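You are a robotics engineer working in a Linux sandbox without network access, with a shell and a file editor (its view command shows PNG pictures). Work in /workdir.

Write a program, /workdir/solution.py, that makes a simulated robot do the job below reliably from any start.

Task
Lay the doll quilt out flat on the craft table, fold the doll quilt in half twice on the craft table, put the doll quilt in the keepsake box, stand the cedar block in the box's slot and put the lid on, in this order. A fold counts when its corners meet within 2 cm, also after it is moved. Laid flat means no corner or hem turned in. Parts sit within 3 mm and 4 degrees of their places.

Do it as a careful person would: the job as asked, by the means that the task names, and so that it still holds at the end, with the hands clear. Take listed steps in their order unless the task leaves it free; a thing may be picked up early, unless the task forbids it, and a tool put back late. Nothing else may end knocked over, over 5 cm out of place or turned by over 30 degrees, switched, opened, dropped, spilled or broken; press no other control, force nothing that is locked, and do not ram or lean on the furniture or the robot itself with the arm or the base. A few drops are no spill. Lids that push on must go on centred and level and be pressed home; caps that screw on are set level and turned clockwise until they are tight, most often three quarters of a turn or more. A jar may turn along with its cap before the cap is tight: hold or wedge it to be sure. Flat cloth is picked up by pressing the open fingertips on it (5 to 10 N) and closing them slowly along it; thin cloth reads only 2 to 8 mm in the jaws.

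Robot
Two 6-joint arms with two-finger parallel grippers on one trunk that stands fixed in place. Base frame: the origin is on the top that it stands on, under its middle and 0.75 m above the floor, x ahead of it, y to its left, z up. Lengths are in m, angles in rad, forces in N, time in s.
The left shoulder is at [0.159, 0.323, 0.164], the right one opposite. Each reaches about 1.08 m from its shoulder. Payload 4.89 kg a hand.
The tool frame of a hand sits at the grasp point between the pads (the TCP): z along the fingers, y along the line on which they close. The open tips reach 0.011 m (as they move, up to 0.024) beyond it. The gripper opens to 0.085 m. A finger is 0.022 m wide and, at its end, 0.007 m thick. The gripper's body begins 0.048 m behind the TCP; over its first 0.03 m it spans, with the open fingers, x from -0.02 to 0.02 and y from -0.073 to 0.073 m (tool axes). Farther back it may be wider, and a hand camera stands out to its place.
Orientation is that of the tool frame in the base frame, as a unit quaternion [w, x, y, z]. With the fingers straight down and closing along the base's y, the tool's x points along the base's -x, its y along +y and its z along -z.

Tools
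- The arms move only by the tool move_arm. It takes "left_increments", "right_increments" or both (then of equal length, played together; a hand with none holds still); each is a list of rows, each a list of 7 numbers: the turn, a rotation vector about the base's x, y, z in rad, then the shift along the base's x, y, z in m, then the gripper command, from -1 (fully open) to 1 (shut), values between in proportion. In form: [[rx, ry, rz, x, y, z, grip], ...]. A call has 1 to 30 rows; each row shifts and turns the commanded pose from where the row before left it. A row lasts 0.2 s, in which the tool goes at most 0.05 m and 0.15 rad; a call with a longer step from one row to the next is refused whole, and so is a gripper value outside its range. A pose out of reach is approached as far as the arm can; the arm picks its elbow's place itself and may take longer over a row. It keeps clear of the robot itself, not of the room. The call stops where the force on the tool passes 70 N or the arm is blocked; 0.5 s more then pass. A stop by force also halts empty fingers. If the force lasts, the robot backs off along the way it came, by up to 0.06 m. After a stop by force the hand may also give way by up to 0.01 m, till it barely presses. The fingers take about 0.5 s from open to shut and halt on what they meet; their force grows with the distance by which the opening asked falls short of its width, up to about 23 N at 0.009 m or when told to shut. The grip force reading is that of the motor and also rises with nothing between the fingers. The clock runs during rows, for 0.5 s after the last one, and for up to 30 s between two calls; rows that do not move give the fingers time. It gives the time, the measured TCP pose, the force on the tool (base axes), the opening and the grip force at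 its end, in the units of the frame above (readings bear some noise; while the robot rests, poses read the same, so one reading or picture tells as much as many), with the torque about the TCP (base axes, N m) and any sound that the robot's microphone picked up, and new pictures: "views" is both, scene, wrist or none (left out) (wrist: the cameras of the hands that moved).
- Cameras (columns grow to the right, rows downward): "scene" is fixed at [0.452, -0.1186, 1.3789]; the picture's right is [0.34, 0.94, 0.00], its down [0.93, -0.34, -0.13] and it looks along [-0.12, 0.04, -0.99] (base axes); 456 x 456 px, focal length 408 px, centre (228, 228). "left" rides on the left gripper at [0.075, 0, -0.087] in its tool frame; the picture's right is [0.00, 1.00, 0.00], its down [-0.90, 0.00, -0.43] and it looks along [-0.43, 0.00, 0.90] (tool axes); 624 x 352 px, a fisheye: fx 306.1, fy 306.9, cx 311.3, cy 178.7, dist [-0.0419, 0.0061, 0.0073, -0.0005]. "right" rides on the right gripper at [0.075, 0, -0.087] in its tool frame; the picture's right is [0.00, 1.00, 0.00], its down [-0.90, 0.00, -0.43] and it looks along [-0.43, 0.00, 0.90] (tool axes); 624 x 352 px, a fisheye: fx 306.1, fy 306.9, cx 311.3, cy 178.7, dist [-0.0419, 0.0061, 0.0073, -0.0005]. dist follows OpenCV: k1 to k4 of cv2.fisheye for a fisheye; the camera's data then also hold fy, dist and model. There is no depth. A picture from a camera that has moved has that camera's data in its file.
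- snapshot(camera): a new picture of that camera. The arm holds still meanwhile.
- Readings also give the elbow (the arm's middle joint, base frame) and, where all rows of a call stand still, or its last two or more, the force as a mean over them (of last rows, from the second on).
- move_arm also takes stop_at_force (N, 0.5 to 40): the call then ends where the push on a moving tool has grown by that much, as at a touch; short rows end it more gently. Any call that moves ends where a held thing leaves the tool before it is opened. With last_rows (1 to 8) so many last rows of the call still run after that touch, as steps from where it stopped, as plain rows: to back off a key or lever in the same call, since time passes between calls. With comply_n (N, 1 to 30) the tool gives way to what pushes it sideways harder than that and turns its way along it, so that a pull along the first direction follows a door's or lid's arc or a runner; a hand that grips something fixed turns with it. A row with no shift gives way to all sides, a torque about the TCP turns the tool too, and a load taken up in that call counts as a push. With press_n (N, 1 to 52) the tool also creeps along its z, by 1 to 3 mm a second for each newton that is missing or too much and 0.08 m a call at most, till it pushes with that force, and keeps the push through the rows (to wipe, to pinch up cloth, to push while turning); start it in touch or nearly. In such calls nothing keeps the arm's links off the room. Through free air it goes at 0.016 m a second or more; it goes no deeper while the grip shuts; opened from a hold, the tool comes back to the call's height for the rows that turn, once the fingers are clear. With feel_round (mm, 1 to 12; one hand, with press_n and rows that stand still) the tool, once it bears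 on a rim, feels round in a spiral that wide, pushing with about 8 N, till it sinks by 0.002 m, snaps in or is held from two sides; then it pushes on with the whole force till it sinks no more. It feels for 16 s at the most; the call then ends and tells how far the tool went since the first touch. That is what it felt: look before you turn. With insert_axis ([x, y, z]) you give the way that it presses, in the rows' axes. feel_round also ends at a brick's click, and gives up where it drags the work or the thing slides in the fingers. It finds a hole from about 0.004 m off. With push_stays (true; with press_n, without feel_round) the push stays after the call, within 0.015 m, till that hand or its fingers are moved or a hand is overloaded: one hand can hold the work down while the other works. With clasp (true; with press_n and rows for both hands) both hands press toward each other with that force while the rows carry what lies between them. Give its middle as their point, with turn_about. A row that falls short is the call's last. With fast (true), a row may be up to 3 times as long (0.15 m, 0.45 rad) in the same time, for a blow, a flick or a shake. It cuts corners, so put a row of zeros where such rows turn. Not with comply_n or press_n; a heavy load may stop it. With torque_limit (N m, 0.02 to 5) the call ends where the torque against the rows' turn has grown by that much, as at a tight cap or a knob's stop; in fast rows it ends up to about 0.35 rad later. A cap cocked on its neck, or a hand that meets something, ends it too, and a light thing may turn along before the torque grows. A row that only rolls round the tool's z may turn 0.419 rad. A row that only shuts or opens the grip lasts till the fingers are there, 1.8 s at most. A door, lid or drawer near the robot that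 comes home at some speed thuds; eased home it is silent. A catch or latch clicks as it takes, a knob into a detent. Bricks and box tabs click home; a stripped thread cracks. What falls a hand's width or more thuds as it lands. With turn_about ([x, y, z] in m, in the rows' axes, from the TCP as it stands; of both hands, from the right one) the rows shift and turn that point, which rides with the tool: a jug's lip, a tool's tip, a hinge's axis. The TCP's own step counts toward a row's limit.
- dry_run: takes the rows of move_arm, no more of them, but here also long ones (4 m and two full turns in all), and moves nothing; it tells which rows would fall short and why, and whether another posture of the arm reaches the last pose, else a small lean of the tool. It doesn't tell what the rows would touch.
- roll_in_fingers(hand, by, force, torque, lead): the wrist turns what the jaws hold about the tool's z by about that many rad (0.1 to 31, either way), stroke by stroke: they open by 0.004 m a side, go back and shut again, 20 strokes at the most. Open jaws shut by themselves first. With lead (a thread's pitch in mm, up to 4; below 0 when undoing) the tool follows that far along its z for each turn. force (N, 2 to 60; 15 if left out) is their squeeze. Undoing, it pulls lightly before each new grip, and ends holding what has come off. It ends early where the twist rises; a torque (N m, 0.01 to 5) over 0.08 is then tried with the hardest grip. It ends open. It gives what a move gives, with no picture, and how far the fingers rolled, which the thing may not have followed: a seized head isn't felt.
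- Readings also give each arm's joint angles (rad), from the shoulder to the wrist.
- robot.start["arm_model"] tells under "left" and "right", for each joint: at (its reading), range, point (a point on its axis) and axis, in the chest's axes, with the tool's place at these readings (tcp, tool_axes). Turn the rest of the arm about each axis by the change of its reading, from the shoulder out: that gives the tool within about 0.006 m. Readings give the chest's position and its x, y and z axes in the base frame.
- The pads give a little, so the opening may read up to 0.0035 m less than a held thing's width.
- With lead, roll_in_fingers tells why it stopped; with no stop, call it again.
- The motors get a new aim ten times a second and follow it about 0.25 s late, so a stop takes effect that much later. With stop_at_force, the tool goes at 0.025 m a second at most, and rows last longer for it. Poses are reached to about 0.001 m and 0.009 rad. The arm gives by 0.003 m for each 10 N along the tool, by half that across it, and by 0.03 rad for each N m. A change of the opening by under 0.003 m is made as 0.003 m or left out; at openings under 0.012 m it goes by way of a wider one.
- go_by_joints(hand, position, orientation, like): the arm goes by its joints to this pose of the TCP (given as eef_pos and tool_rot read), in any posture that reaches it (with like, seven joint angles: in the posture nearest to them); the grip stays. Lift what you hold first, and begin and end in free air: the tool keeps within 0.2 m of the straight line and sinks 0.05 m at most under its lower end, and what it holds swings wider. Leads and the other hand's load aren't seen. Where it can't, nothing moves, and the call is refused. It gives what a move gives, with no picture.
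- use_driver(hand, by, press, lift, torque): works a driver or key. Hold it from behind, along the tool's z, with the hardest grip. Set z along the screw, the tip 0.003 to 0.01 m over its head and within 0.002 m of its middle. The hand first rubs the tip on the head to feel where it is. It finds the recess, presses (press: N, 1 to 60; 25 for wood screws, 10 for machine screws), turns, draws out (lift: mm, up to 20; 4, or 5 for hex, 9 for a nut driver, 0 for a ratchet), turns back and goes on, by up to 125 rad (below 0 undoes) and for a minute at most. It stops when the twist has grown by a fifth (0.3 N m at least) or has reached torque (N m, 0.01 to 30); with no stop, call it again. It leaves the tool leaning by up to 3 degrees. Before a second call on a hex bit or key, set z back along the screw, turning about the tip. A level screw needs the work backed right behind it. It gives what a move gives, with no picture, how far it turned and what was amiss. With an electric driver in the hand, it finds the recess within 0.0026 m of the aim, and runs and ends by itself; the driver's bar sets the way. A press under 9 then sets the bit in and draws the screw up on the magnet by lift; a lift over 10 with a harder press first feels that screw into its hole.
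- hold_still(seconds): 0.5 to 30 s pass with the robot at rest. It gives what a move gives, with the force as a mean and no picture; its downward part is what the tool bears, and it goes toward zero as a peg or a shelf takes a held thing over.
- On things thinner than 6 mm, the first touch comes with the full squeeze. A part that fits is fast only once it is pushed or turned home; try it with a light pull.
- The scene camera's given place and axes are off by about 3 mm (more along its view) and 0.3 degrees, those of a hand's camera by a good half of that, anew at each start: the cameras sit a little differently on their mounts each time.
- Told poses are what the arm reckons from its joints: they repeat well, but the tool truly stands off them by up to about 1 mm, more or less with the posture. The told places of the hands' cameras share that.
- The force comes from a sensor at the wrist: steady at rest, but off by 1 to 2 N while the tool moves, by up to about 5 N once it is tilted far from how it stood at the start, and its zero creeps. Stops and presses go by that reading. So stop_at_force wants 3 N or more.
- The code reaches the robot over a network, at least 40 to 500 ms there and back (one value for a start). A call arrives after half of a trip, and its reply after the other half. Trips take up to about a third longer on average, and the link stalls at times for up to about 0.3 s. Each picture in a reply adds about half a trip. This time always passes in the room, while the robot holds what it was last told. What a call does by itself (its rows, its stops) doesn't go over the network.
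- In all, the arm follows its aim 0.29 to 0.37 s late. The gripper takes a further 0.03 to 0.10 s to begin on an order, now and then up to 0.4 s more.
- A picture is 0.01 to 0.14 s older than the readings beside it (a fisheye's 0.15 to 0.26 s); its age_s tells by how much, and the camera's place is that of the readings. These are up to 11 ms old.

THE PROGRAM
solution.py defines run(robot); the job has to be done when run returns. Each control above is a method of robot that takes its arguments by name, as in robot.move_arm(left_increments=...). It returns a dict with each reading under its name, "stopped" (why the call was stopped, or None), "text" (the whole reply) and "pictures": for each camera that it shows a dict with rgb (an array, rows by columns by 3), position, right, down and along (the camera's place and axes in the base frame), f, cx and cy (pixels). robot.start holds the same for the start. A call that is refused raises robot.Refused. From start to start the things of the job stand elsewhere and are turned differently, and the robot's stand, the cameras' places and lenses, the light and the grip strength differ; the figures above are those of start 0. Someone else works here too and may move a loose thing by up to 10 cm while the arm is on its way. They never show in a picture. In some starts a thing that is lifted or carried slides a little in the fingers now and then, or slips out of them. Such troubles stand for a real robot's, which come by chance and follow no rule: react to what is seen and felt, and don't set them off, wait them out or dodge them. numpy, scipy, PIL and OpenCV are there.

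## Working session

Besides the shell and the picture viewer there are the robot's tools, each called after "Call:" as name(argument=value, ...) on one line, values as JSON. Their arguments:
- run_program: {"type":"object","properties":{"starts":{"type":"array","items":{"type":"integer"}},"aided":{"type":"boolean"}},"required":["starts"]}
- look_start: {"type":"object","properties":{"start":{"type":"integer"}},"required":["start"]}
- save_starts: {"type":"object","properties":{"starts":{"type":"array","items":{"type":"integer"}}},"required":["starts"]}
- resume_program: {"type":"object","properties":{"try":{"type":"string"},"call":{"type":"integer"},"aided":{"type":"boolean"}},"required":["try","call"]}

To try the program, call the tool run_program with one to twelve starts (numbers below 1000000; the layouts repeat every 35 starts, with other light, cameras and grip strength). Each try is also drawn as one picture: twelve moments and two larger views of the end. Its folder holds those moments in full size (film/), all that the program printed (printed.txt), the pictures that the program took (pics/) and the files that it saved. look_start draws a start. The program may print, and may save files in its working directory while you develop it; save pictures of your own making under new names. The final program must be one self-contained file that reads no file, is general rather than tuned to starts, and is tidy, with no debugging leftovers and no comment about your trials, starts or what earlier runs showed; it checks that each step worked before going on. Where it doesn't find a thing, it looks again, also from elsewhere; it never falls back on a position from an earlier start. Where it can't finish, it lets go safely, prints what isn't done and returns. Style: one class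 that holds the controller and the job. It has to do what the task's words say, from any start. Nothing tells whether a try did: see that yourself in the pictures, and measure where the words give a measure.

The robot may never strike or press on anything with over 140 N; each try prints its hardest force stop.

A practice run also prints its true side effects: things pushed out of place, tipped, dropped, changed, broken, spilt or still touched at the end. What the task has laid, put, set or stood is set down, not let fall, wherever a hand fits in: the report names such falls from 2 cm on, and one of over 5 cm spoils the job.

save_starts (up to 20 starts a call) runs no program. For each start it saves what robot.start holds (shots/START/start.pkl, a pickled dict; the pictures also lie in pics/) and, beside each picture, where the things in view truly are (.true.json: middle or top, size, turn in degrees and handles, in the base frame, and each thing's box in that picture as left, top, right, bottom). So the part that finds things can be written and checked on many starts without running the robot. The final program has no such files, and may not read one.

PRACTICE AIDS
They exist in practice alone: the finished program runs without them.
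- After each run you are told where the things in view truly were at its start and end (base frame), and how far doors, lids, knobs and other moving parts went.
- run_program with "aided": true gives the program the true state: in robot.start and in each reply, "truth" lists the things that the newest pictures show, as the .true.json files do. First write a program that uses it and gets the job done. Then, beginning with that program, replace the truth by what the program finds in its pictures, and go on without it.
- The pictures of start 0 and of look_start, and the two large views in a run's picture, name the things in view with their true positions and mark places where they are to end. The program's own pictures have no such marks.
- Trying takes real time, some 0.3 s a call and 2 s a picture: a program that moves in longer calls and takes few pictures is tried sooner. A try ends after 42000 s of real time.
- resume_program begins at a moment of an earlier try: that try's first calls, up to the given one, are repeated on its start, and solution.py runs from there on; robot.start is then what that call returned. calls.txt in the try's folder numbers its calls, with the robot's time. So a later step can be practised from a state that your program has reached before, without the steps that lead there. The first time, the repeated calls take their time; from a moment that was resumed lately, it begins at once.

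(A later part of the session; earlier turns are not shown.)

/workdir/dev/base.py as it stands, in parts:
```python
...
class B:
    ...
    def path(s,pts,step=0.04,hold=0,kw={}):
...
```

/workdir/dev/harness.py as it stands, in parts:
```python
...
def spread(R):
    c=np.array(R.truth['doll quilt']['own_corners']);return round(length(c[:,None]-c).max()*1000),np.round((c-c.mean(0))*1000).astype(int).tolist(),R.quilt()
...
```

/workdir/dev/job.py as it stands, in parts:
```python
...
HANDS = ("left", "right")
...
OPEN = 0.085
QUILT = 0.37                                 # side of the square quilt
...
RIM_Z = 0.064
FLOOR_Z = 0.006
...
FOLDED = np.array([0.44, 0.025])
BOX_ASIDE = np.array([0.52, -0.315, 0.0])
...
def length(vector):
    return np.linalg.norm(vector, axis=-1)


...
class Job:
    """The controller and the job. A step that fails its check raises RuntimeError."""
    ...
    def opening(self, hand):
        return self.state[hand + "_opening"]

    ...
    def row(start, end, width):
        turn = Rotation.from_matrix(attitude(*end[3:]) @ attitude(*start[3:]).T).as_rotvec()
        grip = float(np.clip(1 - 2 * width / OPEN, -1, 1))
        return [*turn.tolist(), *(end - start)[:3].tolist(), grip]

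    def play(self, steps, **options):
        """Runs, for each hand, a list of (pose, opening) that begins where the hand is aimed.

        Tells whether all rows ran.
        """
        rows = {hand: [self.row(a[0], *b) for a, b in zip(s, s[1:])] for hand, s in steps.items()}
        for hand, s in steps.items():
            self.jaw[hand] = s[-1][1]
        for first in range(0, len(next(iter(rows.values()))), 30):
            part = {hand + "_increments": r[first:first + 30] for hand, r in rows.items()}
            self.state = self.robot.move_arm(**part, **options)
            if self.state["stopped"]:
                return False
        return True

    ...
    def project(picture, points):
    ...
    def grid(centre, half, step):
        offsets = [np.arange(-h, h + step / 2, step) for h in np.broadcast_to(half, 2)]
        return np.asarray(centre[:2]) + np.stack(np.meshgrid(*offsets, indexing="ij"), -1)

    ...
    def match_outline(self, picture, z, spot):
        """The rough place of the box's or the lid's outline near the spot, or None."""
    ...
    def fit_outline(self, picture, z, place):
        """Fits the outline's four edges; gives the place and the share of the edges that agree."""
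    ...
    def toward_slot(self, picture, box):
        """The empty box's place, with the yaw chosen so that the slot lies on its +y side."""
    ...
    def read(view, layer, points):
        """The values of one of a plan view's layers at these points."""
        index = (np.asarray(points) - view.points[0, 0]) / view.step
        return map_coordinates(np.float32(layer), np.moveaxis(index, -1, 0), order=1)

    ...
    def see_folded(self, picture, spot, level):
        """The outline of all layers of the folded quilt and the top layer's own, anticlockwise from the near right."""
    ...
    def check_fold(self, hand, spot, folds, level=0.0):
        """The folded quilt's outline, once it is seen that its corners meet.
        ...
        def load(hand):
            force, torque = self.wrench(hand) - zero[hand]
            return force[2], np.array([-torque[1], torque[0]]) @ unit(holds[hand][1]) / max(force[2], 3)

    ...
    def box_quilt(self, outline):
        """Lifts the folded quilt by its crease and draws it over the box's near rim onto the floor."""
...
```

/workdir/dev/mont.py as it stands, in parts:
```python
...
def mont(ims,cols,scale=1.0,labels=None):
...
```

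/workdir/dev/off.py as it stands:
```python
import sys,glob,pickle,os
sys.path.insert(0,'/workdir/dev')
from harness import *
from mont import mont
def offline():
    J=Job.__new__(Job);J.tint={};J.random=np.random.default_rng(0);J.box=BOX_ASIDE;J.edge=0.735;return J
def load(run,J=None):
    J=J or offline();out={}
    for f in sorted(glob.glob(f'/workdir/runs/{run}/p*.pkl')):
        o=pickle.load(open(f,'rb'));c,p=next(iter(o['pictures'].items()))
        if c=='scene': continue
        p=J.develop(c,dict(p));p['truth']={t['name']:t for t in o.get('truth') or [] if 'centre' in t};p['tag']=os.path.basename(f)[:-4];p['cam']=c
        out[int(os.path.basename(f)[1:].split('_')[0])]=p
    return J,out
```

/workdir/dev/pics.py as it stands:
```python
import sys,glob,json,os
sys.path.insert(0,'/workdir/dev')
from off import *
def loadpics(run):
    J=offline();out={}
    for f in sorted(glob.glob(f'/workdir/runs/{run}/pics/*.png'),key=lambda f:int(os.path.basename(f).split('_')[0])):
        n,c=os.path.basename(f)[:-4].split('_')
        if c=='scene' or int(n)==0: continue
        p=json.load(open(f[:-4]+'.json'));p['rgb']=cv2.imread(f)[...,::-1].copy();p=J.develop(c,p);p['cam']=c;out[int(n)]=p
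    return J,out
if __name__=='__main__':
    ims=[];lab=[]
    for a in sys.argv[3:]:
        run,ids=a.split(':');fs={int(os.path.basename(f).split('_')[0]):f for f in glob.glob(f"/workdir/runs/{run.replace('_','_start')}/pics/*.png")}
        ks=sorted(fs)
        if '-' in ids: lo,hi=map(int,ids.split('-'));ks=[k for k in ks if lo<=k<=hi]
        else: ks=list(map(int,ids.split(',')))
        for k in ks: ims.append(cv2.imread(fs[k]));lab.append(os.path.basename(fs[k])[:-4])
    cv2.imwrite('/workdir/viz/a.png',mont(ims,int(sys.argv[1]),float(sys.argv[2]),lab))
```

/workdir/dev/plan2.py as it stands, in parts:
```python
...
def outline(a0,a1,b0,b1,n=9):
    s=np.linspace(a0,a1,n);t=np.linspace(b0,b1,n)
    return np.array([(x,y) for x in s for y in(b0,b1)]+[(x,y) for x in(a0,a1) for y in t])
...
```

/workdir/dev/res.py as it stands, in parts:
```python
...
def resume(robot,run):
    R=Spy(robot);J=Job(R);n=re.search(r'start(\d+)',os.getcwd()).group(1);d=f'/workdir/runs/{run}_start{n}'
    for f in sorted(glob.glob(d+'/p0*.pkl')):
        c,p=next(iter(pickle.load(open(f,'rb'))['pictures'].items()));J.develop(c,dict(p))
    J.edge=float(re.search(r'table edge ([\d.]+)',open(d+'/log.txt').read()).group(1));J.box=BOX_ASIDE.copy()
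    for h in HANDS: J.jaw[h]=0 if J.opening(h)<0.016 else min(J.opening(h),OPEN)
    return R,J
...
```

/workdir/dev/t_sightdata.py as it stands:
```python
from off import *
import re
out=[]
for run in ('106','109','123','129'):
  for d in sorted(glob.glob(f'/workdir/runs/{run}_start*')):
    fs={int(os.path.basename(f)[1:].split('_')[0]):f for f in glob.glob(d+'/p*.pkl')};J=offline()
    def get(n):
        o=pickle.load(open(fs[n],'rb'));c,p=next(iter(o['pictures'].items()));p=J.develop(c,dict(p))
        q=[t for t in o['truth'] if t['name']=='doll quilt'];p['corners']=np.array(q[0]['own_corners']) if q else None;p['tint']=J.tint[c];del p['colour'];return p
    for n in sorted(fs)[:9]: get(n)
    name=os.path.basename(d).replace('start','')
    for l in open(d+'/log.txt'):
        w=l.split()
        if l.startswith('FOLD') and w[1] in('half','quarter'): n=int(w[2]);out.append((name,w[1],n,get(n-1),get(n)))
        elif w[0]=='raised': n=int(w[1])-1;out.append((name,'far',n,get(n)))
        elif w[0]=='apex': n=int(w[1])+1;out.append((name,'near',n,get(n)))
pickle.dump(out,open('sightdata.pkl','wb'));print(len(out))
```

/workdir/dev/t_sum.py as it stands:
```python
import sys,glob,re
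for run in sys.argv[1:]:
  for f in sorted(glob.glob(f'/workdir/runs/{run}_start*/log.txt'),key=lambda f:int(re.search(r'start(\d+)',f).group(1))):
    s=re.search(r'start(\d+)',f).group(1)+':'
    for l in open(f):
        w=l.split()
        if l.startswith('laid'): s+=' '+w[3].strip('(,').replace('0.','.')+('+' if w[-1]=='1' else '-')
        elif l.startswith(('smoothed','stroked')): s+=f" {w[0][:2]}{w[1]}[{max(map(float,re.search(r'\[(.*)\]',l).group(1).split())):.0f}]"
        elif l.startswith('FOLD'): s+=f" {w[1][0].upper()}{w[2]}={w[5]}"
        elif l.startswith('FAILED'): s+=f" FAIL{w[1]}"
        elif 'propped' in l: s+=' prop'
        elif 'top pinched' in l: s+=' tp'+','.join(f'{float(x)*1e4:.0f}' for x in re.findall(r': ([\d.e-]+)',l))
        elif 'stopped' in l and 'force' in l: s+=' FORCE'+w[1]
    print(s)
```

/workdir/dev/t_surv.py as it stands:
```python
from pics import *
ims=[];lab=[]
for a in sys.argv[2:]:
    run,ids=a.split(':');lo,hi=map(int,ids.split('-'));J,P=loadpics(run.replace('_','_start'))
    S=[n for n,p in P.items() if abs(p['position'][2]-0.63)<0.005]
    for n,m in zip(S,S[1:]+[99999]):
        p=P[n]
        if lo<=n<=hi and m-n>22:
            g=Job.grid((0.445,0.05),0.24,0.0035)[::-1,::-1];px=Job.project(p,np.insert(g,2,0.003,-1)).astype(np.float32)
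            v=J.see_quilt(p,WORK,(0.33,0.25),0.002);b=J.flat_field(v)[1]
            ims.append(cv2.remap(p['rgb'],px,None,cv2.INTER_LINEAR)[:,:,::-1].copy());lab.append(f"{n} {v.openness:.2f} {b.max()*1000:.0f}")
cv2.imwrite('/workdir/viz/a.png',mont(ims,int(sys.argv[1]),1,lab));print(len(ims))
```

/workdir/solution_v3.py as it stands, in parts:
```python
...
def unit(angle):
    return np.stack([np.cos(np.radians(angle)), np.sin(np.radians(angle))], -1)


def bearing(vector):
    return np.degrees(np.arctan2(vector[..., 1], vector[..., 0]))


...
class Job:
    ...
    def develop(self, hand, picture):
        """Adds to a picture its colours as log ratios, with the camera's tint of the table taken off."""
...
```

View /workdir/viz/a.png

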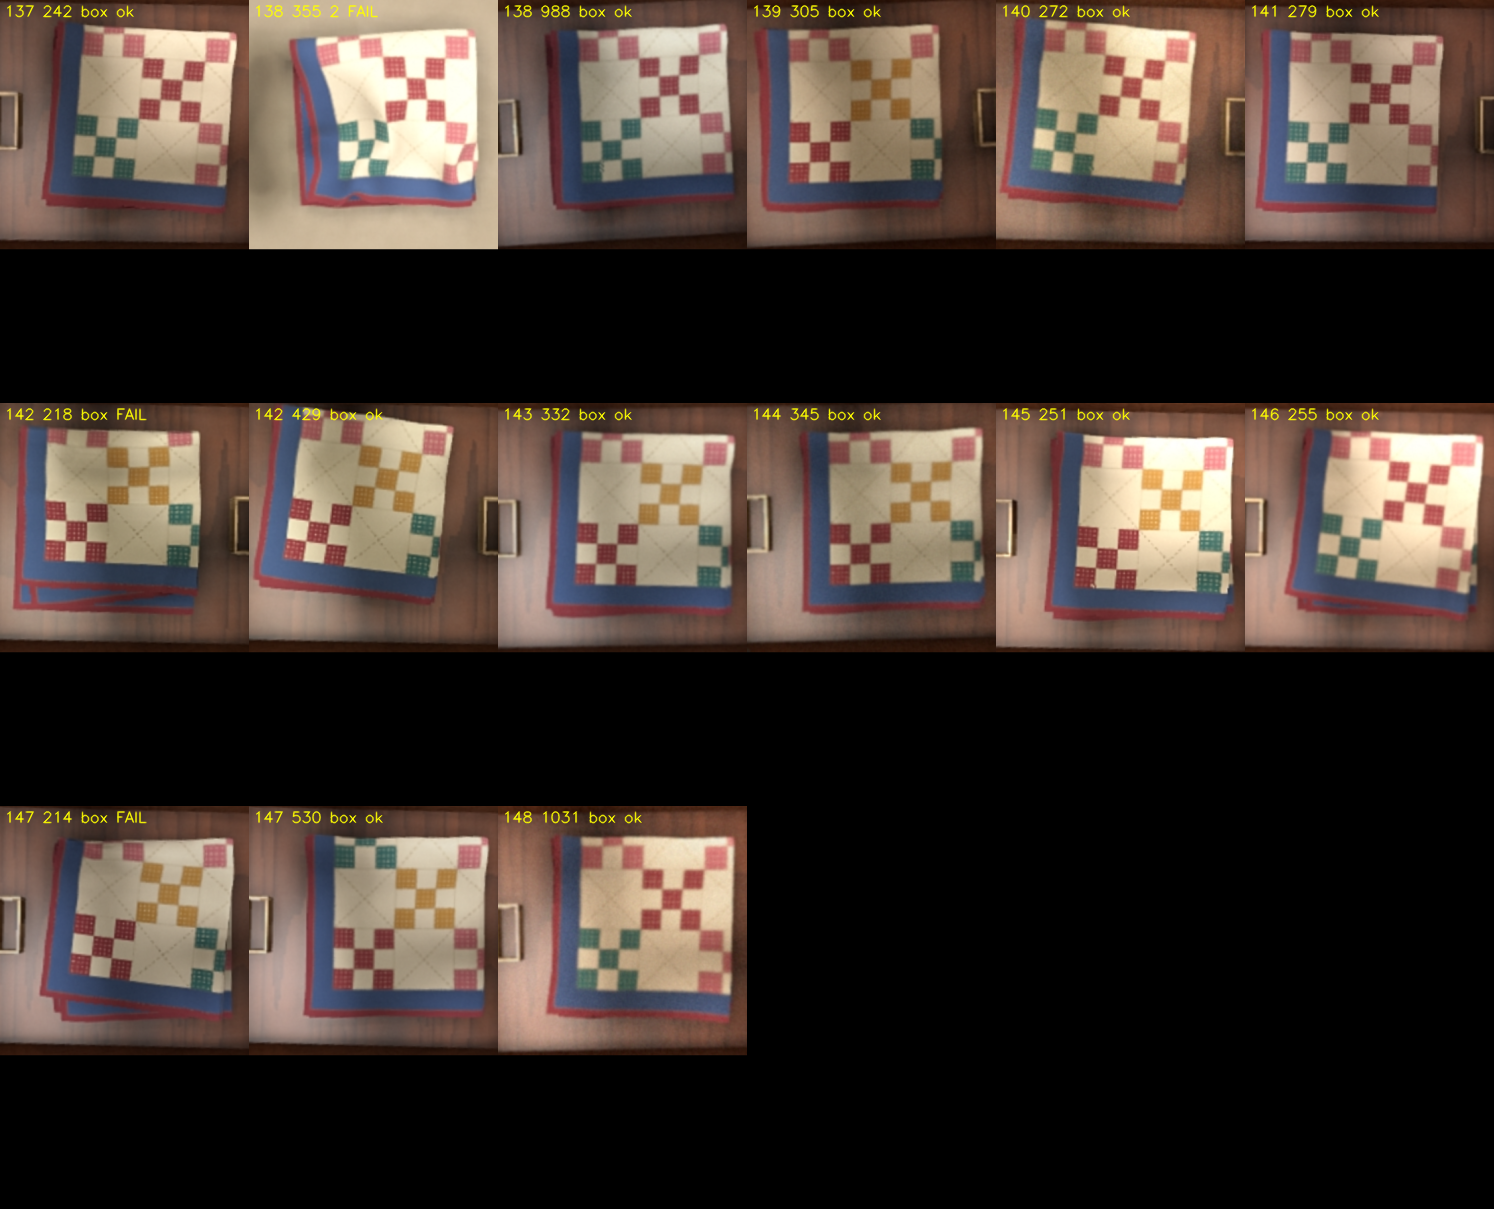

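```bash
cd /workdir/dev && cat > t_zoom.py <<'E'
from pics import *
# t_zoom.py RUN : 5 mm grid zooms of the loose corner in the last boxed check (both views)
ims=[];lab=[]
for run in sorted(glob.glob(f'/workdir/runs/{sys.argv[1]}_start*')):
    if len(sys.argv)>2 and run.split('start')[1] not in sys.argv[2:]: continue
    J,P=loadpics(os.path.basename(run));ks=sorted(P)
    a,b=[(a,b) for a,b in zip(ks,ks[1:]) if P[a]['cam']=='right' and abs(P[a]['position'][2]-0.36)<0.004 and length(P[a]['position']-P[b]['position'])<0.01][-1]
    for n in (a,b)[:1+(len(sys.argv)>2)]:
        p=P[n];v=J.see_folded(p,p['position'][:2],FLOOR_Z);g=J.grid(v.outline[3]+[0.015,-0.015],0.03,0.00025)
        im=cv2.remap(p['rgb'][...,::-1].copy(),J.project(p,np.insert(g,2,0.01,-1)).astype(np.float32),None,cv2.INTER_CUBIC)[::-1,::-1].copy()
        im=cv2.convertScaleAbs(im,alpha=1.5);im[::40,::4]=255;im[::4,::40]=255;ims.append(im);lab.append(run.split('start')[1])
cv2.imwrite('/workdir/viz/b.png',mont(ims,6,1,lab))
E
python t_zoom.py 130; python t_surv.py 11 130_148:10-970 130_138:356-926
```

```text
33
```

View /workdir/viz/b.png

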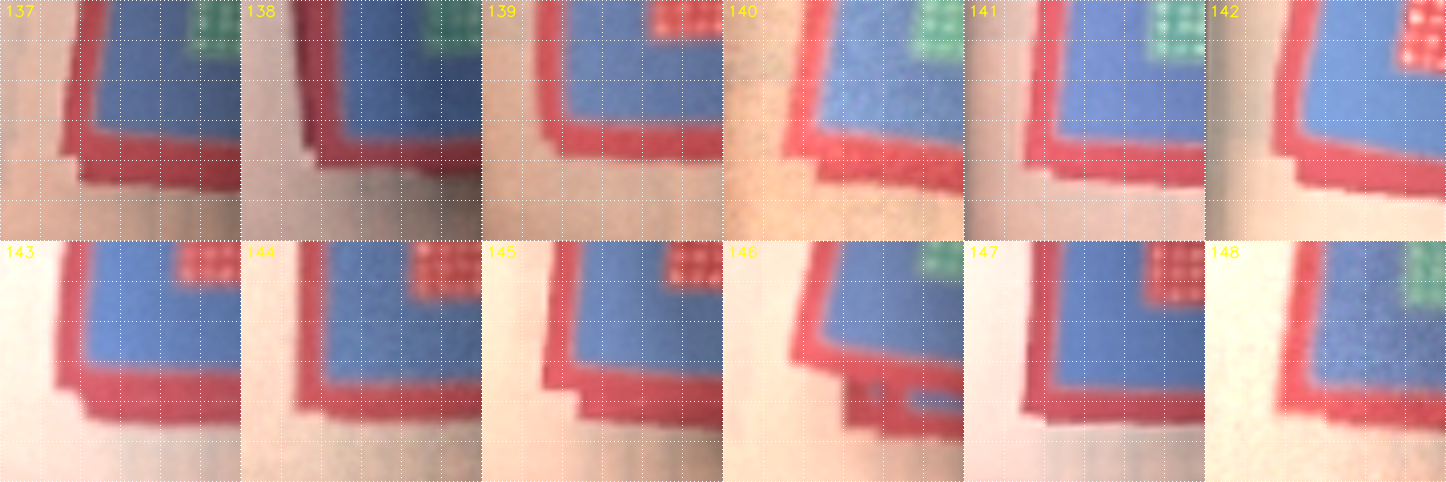

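View /workdir/viz/a.png

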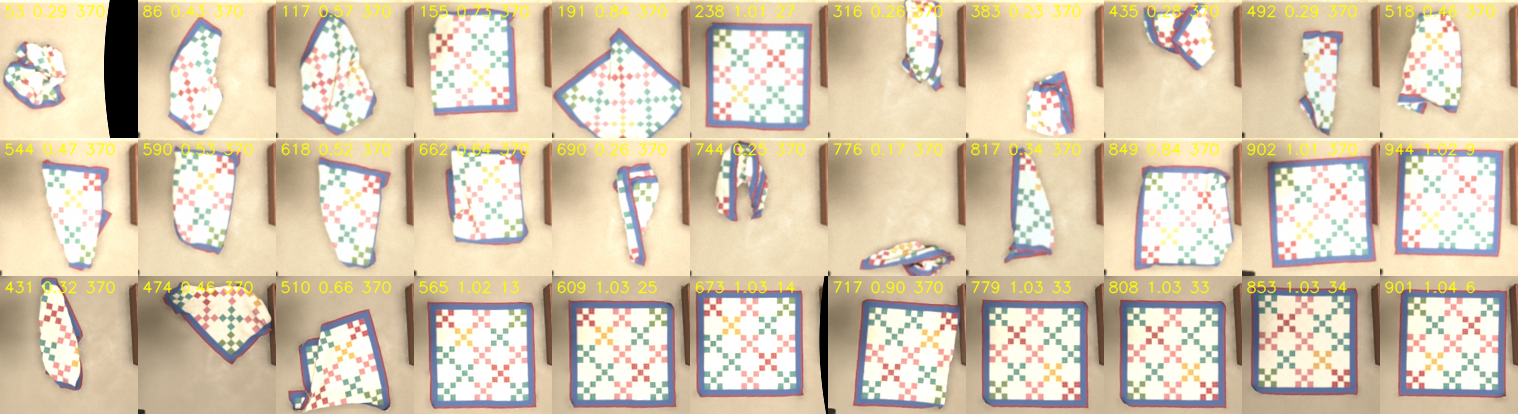

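```bash
cd /workdir && for x in 142:190 146:227 147:192 145:223 137:218 144:323; do s=${x%:*}; a=${x#*:}; echo -n "$s: "; awk -v a=$a '$1>=a&&$1<=a+27{if(p)printf "%.1f%s ",$2-p,($4=="snapshot"?"S":"");p=$2}' runs/130_start$s/calls.txt; echo; done; python dev/t_sum.py 106 109 123 129 | grep prop | sed 's/: .*H/: H/'; python - <<'E'
import glob,re,numpy as np
R={}
for f in glob.glob('/workdir/runs/1[02][3969]_start*/log.txt'):
    on=0;row={}
    for l in open(f):
        w=l.split()
        if l.startswith('FOLD quarter'): on=1;row={'Q':int(w[5])}
        elif on and w[0] in('dragged','shut','hang','down','off') and 'corners' in l:
            c=np.array(re.findall(r'-?\d+',l.split('corners')[1]),float).reshape(4,3);row[w[0]]=int(np.linalg.norm(c[:,None]-c,axis=-1).max())
            if w[0]=='hang': row['w']=tuple(round(float(x)*1000) for x in w[w.index('w')+1:][:2]);row['dz']=int(np.ptp(c[:,2]))
        elif l.startswith('FOLD boxed'):
            on=0
            if int(w[5])>13 or max(row['w'])>7: print(f.split('/')[3],row,w[5])
E
awk '$1>=236&&$1<=318{if(p)printf "%s:%.0f%s ",$1,$2-p,($4=="snapshot"?"S":"");p=$2}' runs/130_start148/calls.txt; python dev/pics.py 5 0.45 130_148:238-330
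```

```text
142: 4.4 1.1 0.2S 4.8 3.8 1.2 0.1S 4.8 3.9 1.2 0.2S 6.3 1.7 8.2 1.6 1.1 6.8 4.8 1.4 1.4 1.7 1.4 4.6 3.8 1.1 0.2S 2.6 
146: 7.4 1.6 1.4 0.4S 4.1 1.4 0.4S 4.2 1.4 0.5S 4.2 1.5 0.4S 5.6 2.4 2.0 4.5 2.0 2.0 1.9 4.5 4.9 1.4 0.4S 4.1 1.5 0.3S 
147: 0.2S 4.7 3.9 1.2 0.2S 4.8 3.9 1.2 0.2S 5.6 1.7 3.2 1.1 1.3 6.9 5.5 1.5 1.7 1.8 1.6 4.8 3.9 1.2 0.2S 2.7 1.3 0.2S 
145: 7.1 1.2 1.2 0.3S 3.9 1.2 0.3S 3.9 1.2 0.3S 3.9 1.2 0.2S 4.5 2.2 1.9 5.2 1.6 1.9 1.6 4.3 4.6 1.2 0.3S 3.9 1.2 0.3S 
137: 3.7 1.1 0.2S 3.7 1.1 0.1S 3.7 1.2 0.1S 7.3 2.1 1.7 4.8 1.8 1.8 1.5 4.2 4.5 1.2 0.1S 3.7 1.2 0.1S 3.7 1.2 0.1S 3.7 
144: 4.4 2.1 1.8 5.4 1.6 1.8 1.6 4.2 4.6 1.2 0.2S 3.8 1.2 0.1S 3.8 1.2 0.2S 3.8 1.2 0.2S 7.5 2.4 1.2 0.2S 4.5 1.2 0.2S 
103: H40=7 Q53=18 prop
85: H15=5 Q28=13 prop B40=13 FAIL64 FAIL71
87: H20=7 Q33=9 prop B45=7 FAIL71 FAIL78
111: H15=7 Q28=17 prop B40=11
129_start133 {'Q': 15, 'dragged': 15, 'shut': 15, 'hang': 29, 'w': (5, 4), 'dz': 16, 'down': 19, 'off': 16} 16
129_start132 {'Q': 16, 'dragged': 15, 'shut': 12, 'hang': 29, 'w': (6, 4), 'dz': 9, 'down': 16, 'off': 16} 16
109_start94 {'Q': 33, 'dragged': 32, 'shut': 32, 'hang': 38, 'w': (5, 4), 'dz': 15, 'down': 18, 'off': 18} 18
129_start125 {'Q': 16, 'dragged': 15, 'shut': 15, 'hang': 29, 'w': (6, 4), 'dz': 12, 'down': 13, 'off': 13} 14
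109_start84 {'Q': 23, 'dragged': 22, 'shut': 20, 'hang': 31, 'w': (5, 4), 'dz': 13, 'down': 16, 'off': 15} 16
123_start104 {'Q': 16, 'dragged': 15, 'shut': 16, 'hang': 25, 'w': (5, 4), 'dz': 10, 'down': 14, 'off': 14} 14
109_start89 {'Q': 32, 'dragged': 33, 'shut': 31, 'hang': 33, 'w': (5, 5), 'dz': 18, 'down': 26, 'off': 26} 26
109_start81 {'Q': 60, 'dragged': 60, 'shut': 60, 'hang': 57, 'w': (5, 5), 'dz': 25, 'down': 18, 'off': 18} 19
129_start130 {'Q': 16, 'dragged': 15, 'shut': 14, 'hang': 27, 'w': (6, 4), 'dz': 13, 'down': 15, 'off': 15} 15
123_start98 {'Q': 16, 'dragged': 15, 'shut': 13, 'hang': 24, 'w': (5, 4), 'dz': 14, 'down': 18, 'off': 17} 18
123_start98 {'Q': 12, 'dragged': 13, 'shut': 13, 'hang': 17, 'w': (6, 4), 'dz': 13, 'down': 13, 'off': 14} 14
123_start106 {'Q': 26, 'dragged': 24, 'shut': 23, 'hang': 36, 'w': (6, 5), 'dz': 12, 'down': 18, 'off': 18} 18
123_start102 {'Q': 17, 'dragged': 17, 'shut': 14, 'hang': 19, 'w': (5, 4), 'dz': 17, 'down': 13, 'off': 13} 14
109_start83 {'Q': 33, 'dragged': 32, 'shut': 33, 'hang': 44, 'w': (5, 4), 'dz': 18, 'down': 20, 'off': 18} 19
123_start109 {'Q': 10, 'dragged': 9, 'shut': 9, 'hang': 33, 'w': (6, 4), 'dz': 15, 'down': 13, 'off': 14} 14
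237:2 238:1 239:7 240:4 241:3 242:1 243:2 244:1 245:5 246:4 247:1 248:0S 249:3 250:1 251:0S 252:5 253:5 254:2 255:4 256:1 257:1 258:7 259:4 260:2 261:1 262:2 263:1 264:4 265:4 266:1 267:0S 268:2 269:1 270:0S 271:5 272:6 273:1 274:0S 275:2 276:2 277:1 278:1 279:1 280:2 281:2 282:1 283:1 284:7 285:5 286:2 287:1 288:2 289:1 290:5 291:4 292:1 293:0S 294:2 295:1 296:0S 297:5 298:5 299:1 300:0S 301:2 302:2 303:1 304:1 305:2 306:2 307:5 308:4 309:1 310:0S 311:4 312:4 313:1 314:0S 315:5 316:5 317:2 318:4 
```

View /workdir/viz/a.png

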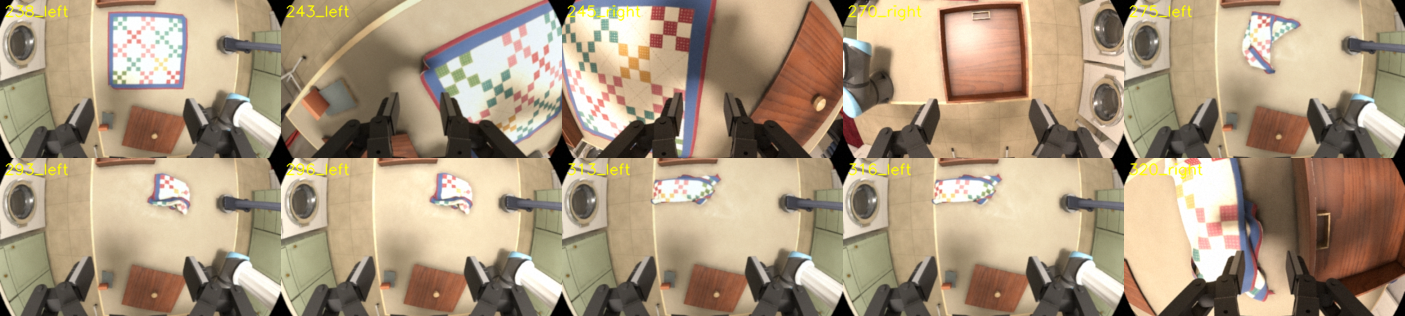

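```bash
cd /workdir && cat > dev/calls.py <<'E'
import sys,glob,os
# calls.py RUN_START:picfrom-picto
for a in sys.argv[1:]:
    run,r=a.split(':');lo,hi=map(int,r.split('-'));d='/workdir/runs/'+run.replace('_','_start')
    ks=sorted({int(os.path.basename(f).split('_')[0]) for f in glob.glob(d+'/pics/*.png')}-{0});it=iter(ks);k=0;p=0;out=[]
    for l in open(d+'/calls.txt'):
        w=l.split();t=float(w[1])
        if w[3]=='snapshot': k=next(it);s=f'[S{k}=c{w[0]}@{t:.0f}]'
        else: s=f'{t-p:.1f}' if w[3]=='move_arm' else ''
        if lo<=k<hi and s: out.append(s)
        p=t
    print(run,*out)
E
python dev/calls.py 130_148:238-271 130_138:565-780 130_142:187-219 130_146:224-256 130_147:189-215 130_145:220-252 130_144:320-346
```

```text
130_148 [S238=c198@463] 2.8 5.6 [S243=c202@473] [S245=c204@474] 2.5 2.5 2.4 1.5 1.4 1.4 1.4 2.4 2.1 1.2 1.2 6.8 5.0 2.2 1.8 1.8 1.6 1.5 1.6 1.6 3.8 4.4 [S270=c228@528] 4.2 4.2
130_138 [S565=c507@1228] 2.8 6.4 [S569=c511@1239] [S571=c513@1241] 2.2 2.5 2.5 1.4 1.5 1.4 2.4 6.7 1.3 1.2 3.1 1.7 6.8 3.3 1.5 1.4 1.8 1.5 4.1 6.4 [S594=c535@1297] 8.5 1.0 2.0 2.0 1.2 2.2 1.3 4.6 6.8 [S606=c546@1328] 2.3 [S609=c549@1332] 2.4 6.2 [S613=c553@1342] [S615=c555@1344] 2.2 2.6 2.5 1.4 1.5 1.4 1.5 1.4 1.5 1.4 3.2 7.0 1.2 1.3 4.0 1.6 7.2 5.2 1.5 1.4 1.8 1.5 4.2 6.5 [S642=c581@1410] 8.4 1.0 1.9 2.1 1.3 2.2 1.2 4.7 6.8 [S653=c592@1442] 8.4 1.3 2.0 1.4 4.4 4.4 [S661=c600@1465] 4.7 3.8 [S666=c604@1475] 2.3 [S669=c607@1479] 4.8 3.8 [S673=c611@1489] 2.7 6.1 [S677=c615@1500] [S679=c617@1501] 2.1 2.6 2.4 1.5 1.5 1.4 1.5 1.4 1.4 1.5 2.5 6.7 1.2 1.3 3.8 1.9 6.8 3.2 1.5 1.4 1.8 1.5 4.2 6.4 [S706=c643@1564] 4.8 4.0 [S710=c647@1574] 2.2 [S713=c650@1578] 4.7 4.0 [S717=c654@1588] 7.1 [S720=c657@1597] [S722=c659@1599] 2.1 2.6 2.5 1.5 1.4 1.4 1.5 1.4 1.5 2.6 6.6 1.3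 1.2 4.5 1.5 6.9 3.2 1.4 1.5 2.0 1.5 4.0 6.4 [S748=c684@1661] 8.5 1.0 2.0 1.9 1.3 2.2 1.3 4.6 6.8 [S759=c695@1692] 2.3 [S762=c698@1696] 2.6 5.7 1.8 1.8 1.1 1.0 1.7 1.6 5.8 4.3 [S775=c710@1725] 4.3 4.0 [S779=c714@1734] 6.9 1.9 1.8 1.0 1.1 1.6 1.7 5.6 4.2
130_142 [S187=c153@379] 6.5 [S191=c156@387] 5.4 1.8 1.8 1.2 6.6 1.2 2.2 3.5 3.1 1.8 1.6 2.0 6.4 4.4 5.4 5.9 1.4 1.4 1.6 1.3 5.4 2.0 [S218=c180@455] 6.6
130_146 [S224=c186@510] 6.9 [S227=c189@519] 5.9 1.5 2.2 1.5 7.1 1.8 1.4 2.4 3.9 3.4 2.1 1.8 2.2 2.3 4.7 6.3 6.2 2.7 1.6 1.9 1.7 5.9 2.4 [S255=c214@594] 6.9
130_147 [S189=c153@405] 6.7 [S192=c156@413] 5.6 1.9 2.0 1.3 6.7 1.3 2.4 3.7 8.1 4.4 5.9 6.1 1.6 1.5 1.7 1.6 5.8 2.2 [S214=c176@478] 6.6
130_145 [S220=c182@456] 6.7 [S223=c185@465] 5.6 1.9 1.9 1.2 6.9 1.6 1.2 2.4 3.6 3.3 1.8 1.9 2.0 6.4 4.5 6.0 6.1 1.4 1.4 1.7 1.5 5.8 2.2 [S251=c210@538] 6.7
130_144 [S320=c274@643] 6.6 [S323=c277@651] 5.6 1.9 1.9 1.2 6.3 1.2 2.5 3.7 8.0 4.2 5.8 6.0 1.4 1.4 1.5 1.4 5.6 2.2 [S345=c297@714] 6.5
```

```bash
cd /workdir && cat > dev/resbox.py <<'E'
from pics import *
import re
def resume_box(robot,run,pic):
    n=int(re.search(r'start(\d+)',os.getcwd()).group(1));f=f'/workdir/dev/box_{run}_{n}.pkl'
    R=Spy(robot);J=Job(R);J.tint,J.box,J.edge,outline=pickle.load(open(f,'rb'))
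    for h in HANDS: J.jaw[h]=0 if J.opening(h)<0.016 else min(J.opening(h),OPEN)
    R.snapshot(camera='left');return R,J,outline
if __name__=='__main__':
    for run,n,a,edge in ((130,142,187,0.6855),(130,147,189,0.6855),(130,146,224,0.7355),(130,145,220,0.7355)):
        J,P=loadpics(f'{run}_start{n}');ks=sorted(P);i=ks.index(a);it=iter((P[a],P[ks[i+1]]));J.look=lambda *a:next(it);J.dev_fold=lambda *a:0
        o=J.check_fold('left',FOLDED-[QUILT/4,0],2);p=P[ks[i-1]];b=J.toward_slot(p,J.fit_outline(p,RIM_Z,J.match_outline(p,RIM_Z,BOX_ASIDE))[0])
        print(n,b,o.ravel());pickle.dump((J.tint,b,edge,o),open(f'/workdir/dev/box_{run}_{n}.pkl','wb'))
E
python dev/resbox.py; cat > solution.py <<'E'
import sys;sys.path.insert(0,'/workdir/dev')
from resbox import *
@guarded
def run(robot):
    R,J,o=resume_box(robot,130,0)
    J.box_quilt(o)
    print(spread(R))
E
```

```text
142 [  0.517  -0.31  178.769] [ 0.255 -0.077  0.439 -0.075  0.436  0.111  0.252  0.107]
147 [ 0.519 -0.311 -1.384] [ 0.257 -0.084  0.443 -0.08   0.439  0.112  0.248  0.112]
146 [ 0.521 -0.311 -1.226] [ 0.261 -0.081  0.447 -0.075  0.439  0.115  0.253  0.103]
145 [ 0.521 -0.313 -1.1  ] [ 0.26  -0.072  0.449 -0.069  0.435  0.12   0.247  0.109]
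```

Call:
resume_program(try="runs/130_start142", call=156, aided=true)

```text
start 142: the program ran to its end; ended at 481 s after 48 calls; force stops 0; side effects: none; picture: runs/131_start142/film.png
truly, at the start (base frame, m): doll quilt middle [0.447, 0.121, 0.021], its own corners [[0.457, 0.089, 0.001], [0.557, 0.158, 0.007], [0.499, 0.234, 0.001], [0.356, 0.017, 0.001]], 29% lying open; craft table top [0.29, 0.1, 0.0], turned 90.0 degrees; keepsake box top [0.486, -0.197, 0.006], turned 104.0 degrees; keepsake box middle [0.468, -0.201, 0.032], turned 104.0 degrees; cedar block middle [0.601, 0.369, 0.03], turned 90.0 degrees; keepsake box lid middle [0.387, 0.477, 0.022], turned 96.0 degrees
truly, at the end (base frame, m): doll quilt middle [0.537, -0.288, 0.01], its own corners [[0.475, -0.189, 0.012], [0.455, -0.199, 0.01], [0.454, -0.186, 0.009], [0.454, -0.192, 0.007]], 26% lying open; keepsake box top [0.52, -0.292, 0.006], turned 179.0 degrees; keepsake box middle [0.52, -0.311, 0.032], turned 179.0 degrees; cedar block middle [0.601, 0.369, 0.03], turned 90.0 degrees; keepsake box lid middle [0.387, 0.477, 0.022], turned 96.0 degrees
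(22, [[16, 3, 3], [-4, -8, 1], [-5, 6, -1], [-5, -1, -2]], (0.26, 0.026))
```

Call:
resume_program(try="runs/130_start147", call=156, aided=true)

```text
start 147: the program ran to its end; ended at 473 s after 28 calls; force stops 0; side effects: none; picture: runs/132_start147/film.png
truly, at the start (base frame, m): doll quilt middle [0.455, 0.159, 0.021], its own corners [[0.479, 0.129, 0.001], [0.546, 0.246, 0.024], [0.453, 0.302, 0.001], [0.377, 0.055, 0.001]], 29% lying open; craft table top [0.29, 0.1, 0.0], turned 90.0 degrees; keepsake box top [0.454, -0.221, 0.006], turned -71.0 degrees; keepsake box middle [0.472, -0.215, 0.032], turned -71.0 degrees; cedar block middle [0.639, 0.423, 0.03], turned 22.0 degrees; keepsake box lid middle [0.378, 0.468, 0.022], turned 100.0 degrees
truly, at the end (base frame, m): doll quilt middle [0.519, -0.327, 0.01], its own corners [[0.429, -0.237, 0.011], [0.427, -0.242, 0.008], [0.435, -0.239, 0.008], [0.437, -0.237, 0.007]], 27% lying open; keepsake box top [0.52, -0.33, 0.006], turned -1.0 degrees; keepsake box middle [0.52, -0.311, 0.032], turned -1.0 degrees; cedar block middle [0.639, 0.423, 0.03], turned 22.0 degrees; keepsake box lid middle [0.378, 0.468, 0.022], turned 100.0 degrees
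(11, [[-3, 2, 2], [-5, -3, -1], [3, 0, -1], [5, 2, -2]], (0.27, 0.026))
```

```bash
cd /workdir; for d in runs/131_* runs/132_*; do cut -c1-230 $d/log.txt; done
```

```text
  dragged True {'left': array([-1.5, -0.2,  4.6]), 'right': array([-2.6, -0.6,  5.4])}
    dragged 2 tips [666, 95, 52] [667, -44, 51] w 0.0 0.0 f [-0.4  0.7  0.6] [-0.1 -0.3 -0.5] corners [552, 116, 6] [538, 110, 4] [534, 117, 2] [534, 110, 1]
    up 3 tips [658, 95, 35] [657, -45, 35] w 0.0851 0.0851 f [ 0.4 -0.8 -2.3] [-0.7 -1.2 -0.5] corners [552, 116, 6] [538, 110, 4] [534, 117, 2] [534, 110, 1]
  propped 0.0148 0.0137
  propped 0.0137 0.0137
  propped 0.0137 0.0137
  propped 0.0137 0.0137
  propped 0.0131 0.0137
    shut 5 tips [684, 95, 15] [690, -44, 8] w 0.0131 0.0137 f [ 0.3 -2.  -1.4] [-0.8 -0.9  0.3] corners [567, 123, 6] [551, 116, 4] [546, 124, 2] [545, 117, 1]
    hang 6 tips [541, 96, 260] [540, -45, 259] w 0.0128 0.0131 f [-0.8 -0.2  0. ] [-0.2  0.1 -0.8] corners [529, 125, 146] [533, 112, 123] [534, 124, 120] [539, 113, 116]
    before 7 tips [348, -218, 260] [347, -357, 259] w 0.0128 0.0131 f [-0.2  1.1 -0.9] [ 0.2  0.5 -0.4] corners [334, -188, 146] [338, -201, 124] [340, -189, 120] [345, -201, 116]
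    down 9 tips [578, -222, 24] [574, -362, 25] w 0.0128 0.0131 f [-0.7 -0.7  0.9] [0.1 0.1 1.2] corners [475, -189, 12] [455, -199, 10] [454, -186, 9] [454, -192, 7]
    off 11 tips [607, -223, 141] [604, -363, 142] w 0.0301 0.0304 f [-0.7  0.9  0.4] [ 0.   0.1 -0.8] corners [475, -189, 12] [455, -199, 10] [454, -186, 9] [454, -192, 7]
  dragged True {'left': array([-0.9,  0.2,  3.5]), 'right': array([-1.4,  1. ,  4.8])}
    dragged 2 tips [665, 95, 53] [665, -44, 52] w 0.0 0.0 f [ 0.5 -0.3  0.2] [ 0.2 -0.4  0.2] corners [535, 116, 7] [529, 109, 4] [534, 120, 2] [533, 117, 1]
    up 3 tips [658, 96, 36] [657, -45, 35] w 0.0853 0.0853 f [-0.9 -0.5  1.5] [ 0.3  0.2 -2.1] corners [534, 116, 7] [529, 109, 4] [534, 120, 2] [533, 117, 1]
    shut 5 tips [690, 95, 9] [690, -45, 8] w 0.0068 0.004 f [-1.8 -0.3  3.1] [ 0.2  0.6 -0.4] corners [538, 116, 7] [532, 109, 4] [537, 120, 2] [536, 116, 1]
    hang 6 tips [541, 95, 259] [540, -44, 259] w 0.0065 0.0037 f [ 0.4 -1.5  0.3] [0.3 0.7 0.3] corners [527, 122, 113] [535, 111, 105] [539, 115, 109] [547, 112, 111]
    before 7 tips [349, -256, 259] [347, -396, 259] w 0.0065 0.0037 f [ 0.8 -1.2  0.4] [ 0.   0.8 -0.5] corners [341, -229, 114] [346, -241, 105] [349, -237, 108] [358, -240, 111]
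    down 9 tips [578, -262, 24] [575, -402, 24] w 0.0065 0.0037 f [ 0.  -1.3  0.9] [-1.   0.8  1. ] corners [429, -237, 11] [428, -243, 8] [435, -239, 8] [437, -237, 7]
    off 11 tips [608, -263, 141] [605, -402, 141] w 0.0304 0.0295 f [ 0.3 -0.2 -0.3] [ 0.1 -0.3  0. ] corners [429, -237, 11] [427, -242, 8] [435, -239, 8] [437, -237, 7]
```

```bash
cd /workdir && cp solution_v3.py solution.py; cd dev && sed -i "s/w\[1\] in('half','quarter')/w[1] in('half','quarter','boxed')/" t_sightdata.py && python t_sightdata.py && cat > t_apart.py <<'E'
from pics import *
D=pickle.load(open('sightdata.pkl','rb'));J=offline()
def dev(p): J.tint={'x':p['tint']};return J.develop('x',p)
def apart(v,i,fan=30):
    pts=v.points[v.covered&(v.vivid>0.5)];pts=pts[length(pts-v.outline[i])<0.06]
    out=bearing(v.outline[1]-v.outline[0])+(45,135)[i-2]
    tips=np.vstack([pts[(pts@unit(out+np.linspace(-fan,fan,5)).T).argmax(0)],v.top[i]])
    return length(tips[:,None]-tips).max()
rows=[]
for name,kind,n,*P in D:
    if kind in('far','near'): continue
    try: vs=[J.see_folded(dev(p),p['position'][:2],FLOOR_Z*(kind=='boxed')) for p in P]
    except RuntimeError: continue
    c=P[0]['corners'];d=c[np.argsort(c[:,0])];f=1 if kind=='half' else 2
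    T=lambda k:(length((d[::2]-d[1::2])[:,:k]).max() if f==1 else length((c[:,None]-c)[...,:k]).max())*1000
    a=np.mean([[apart(v,i) for i in range(f+1,4)] for v in vs],0).max()*1000
    bare=length(np.mean([v.top-v.outline for v in vs],0))[f+1:].max()*1000
    rows.append((kind,T(3),T(2),a,bare,name))
for k in('half','quarter','boxed'):
    R=sorted(r for r in rows if r[0]==k);e=np.array([r[3]-r[2] for r in R]);print(k,len(R),'err',np.percentile(e,[5,25,50,75,95]).round(1))
    print('   ',*[f'{r[1]:.0f}/{r[2]:.0f}:{r[3]:.0f},{r[4]:.0f}' for r in R if max(r[1],r[3],r[4])>14.5])
for s,a in((146,255),(145,251),(140,272),(142,187),(147,189),(138,963),(146,224)):
    J,P=loadpics(f'130_start{s}');ks=sorted(P);ps=P[a],P[ks[ks.index(a)+1]]
    print(s,a,[round(apart(J.see_folded(p,p['position'][:2],FLOOR_Z*(p['cam']=='right')),3)*1000) for p in ps],end='; ')
E
python t_apart.py
```

```text
225
half 48 err [-22.   -2.7   0.3   1.9  10.3]
    10/9:13,15 13/13:24,11 14/14:15,8 15/12:13,16 15/15:31,16 16/7:4,10 16/11:12,9 16/16:14,9 16/16:14,10 17/14:14,12 18/18:18,12 19/16:16,10 19/13:8,9 19/16:13,11 21/21:34,12 21/21:31,19 22/14:7,7 24/16:8,11 30/29:6,13 31/16:4,11 32/32:12,10 33/33:6,8 60/60:18,14
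quarter 45 err [-47.4  -5.5  -2.   -0.5   2.5]
    14/14:17,11 15/11:13,13 15/13:11,11 15/15:12,14 15/8:6,8 16/15:17,11 16/12:6,8 16/14:16,13 16/16:18,16 16/16:10,9 17/16:14,12 17/17:10,11 17/17:15,11 18/14:14,12 19/13:13,12 23/13:11,13 26/13:5,11 32/19:17,8 33/33:18,7 33/33:11,13 33/33:10,11 39/34:10,14 47/47:6,6 60/59:10,7 125/125:5,14 161/161:16,20
boxed 40 err [-7.  -2.   0.2  1.2 18.7]
    10/10:40,6 11/11:32,9 13/13:31,9 14/14:15,8 14/14:15,8 15/15:13,7 16/14:15,11 16/16:18,11 16/14:15,8 18/17:19,12 18/18:8,6 18/12:6,9 19/18:11,6 19/19:19,15 26/24:30,8
146 255 [21, 23]; 145 251 [13, 13]; 140 272 [11, 57]; 142 187 [13, 11]; 147 189 [16, 14]; 138 963 [13, 12]; 146 224 [18, 18]; 
```

```bash
cd /workdir/dev && python - <<'E'
s=open('t_apart.py').read()
s=s.replace("pts=pts[length(pts-v.outline[i])<0.06]","out=bearing(v.outline[1]-v.outline[0])+(45,135)[i-2];pts=pts[((pts-v.outline[i])@unit(out+np.array([-45,45])).T).max(1)<0.002]")
s=s.replace("fan=30","fan=float(sys.argv[1])").replace("if max(r[1],r[3],r[4])>14.5]","if r[3]>14.5]").replace("{r[4]:.0f}'","{r[4]:.0f}'+(f'({r[5]})' if r[3]>17.5 else '')").replace("bare,name)","bare,f'{name}:{n}')")
open('t_apart.py','w').write(s)
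E
python t_apart.py 30; echo; python t_apart.py 25
```

```text
half 48 err [-22.   -2.7   0.3   1.9  10.3]
    13/13:24,11(123_105:25) 14/14:15,8 15/15:31,16(106_82:20) 18/18:18,12(123_109:24) 19/16:16,10 21/21:34,12(109_81:61) 21/21:31,19(109_89:16) 60/60:18,14(109_81:82)
quarter 45 err [-47.4  -5.5  -2.   -0.5   2.5]
    14/14:17,11 16/15:17,11 16/14:16,13 16/16:18,16(129_130:40) 17/17:15,11 32/19:17,8 33/33:18,7(109_94:101) 161/161:16,20
boxed 40 err [-7.  -2.5  0.   1.   2.5]
    14/14:15,8 14/14:15,8 16/14:15,11 16/16:18,11(129_133:84) 16/14:15,8 18/17:19,12(123_98:49) 19/19:19,15(109_83:51) 26/24:30,8(109_89:72)
146 255 [21, 23]; 145 251 [13, 13]; 140 272 [11, 14]; 142 187 [13, 11]; 147 189 [16, 14]; 138 963 [13, 12]; 146 224 [18, 18]; 
half 48 err [-22.   -2.9  -1.    1.7   9.6]
    13/13:22,11(123_105:25) 15/15:31,16(106_82:20) 19/16:16,10 21/21:32,12(109_81:61) 21/21:31,19(109_89:16) 60/60:16,14
quarter 45 err [-47.4  -5.5  -2.4  -0.5   2.5]
    14/14:17,11 16/15:16,11 16/14:16,13 16/16:18,16(129_130:40) 17/17:15,11 32/19:17,8 161/161:16,20
boxed 40 err [-7.7 -4.4 -2.2  0.6  2.2]
    16/14:15,11 16/16:18,11(129_133:84) 18/17:19,12(123_98:49) 19/19:19,15(109_83:51)
146 255 [21, 23]; 145 251 [13, 13]; 140 272 [11, 14]; 142 187 [13, 11]; 147 189 [13, 14]; 138 963 [13, 12]; 146 224 [18, 18]; 
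```

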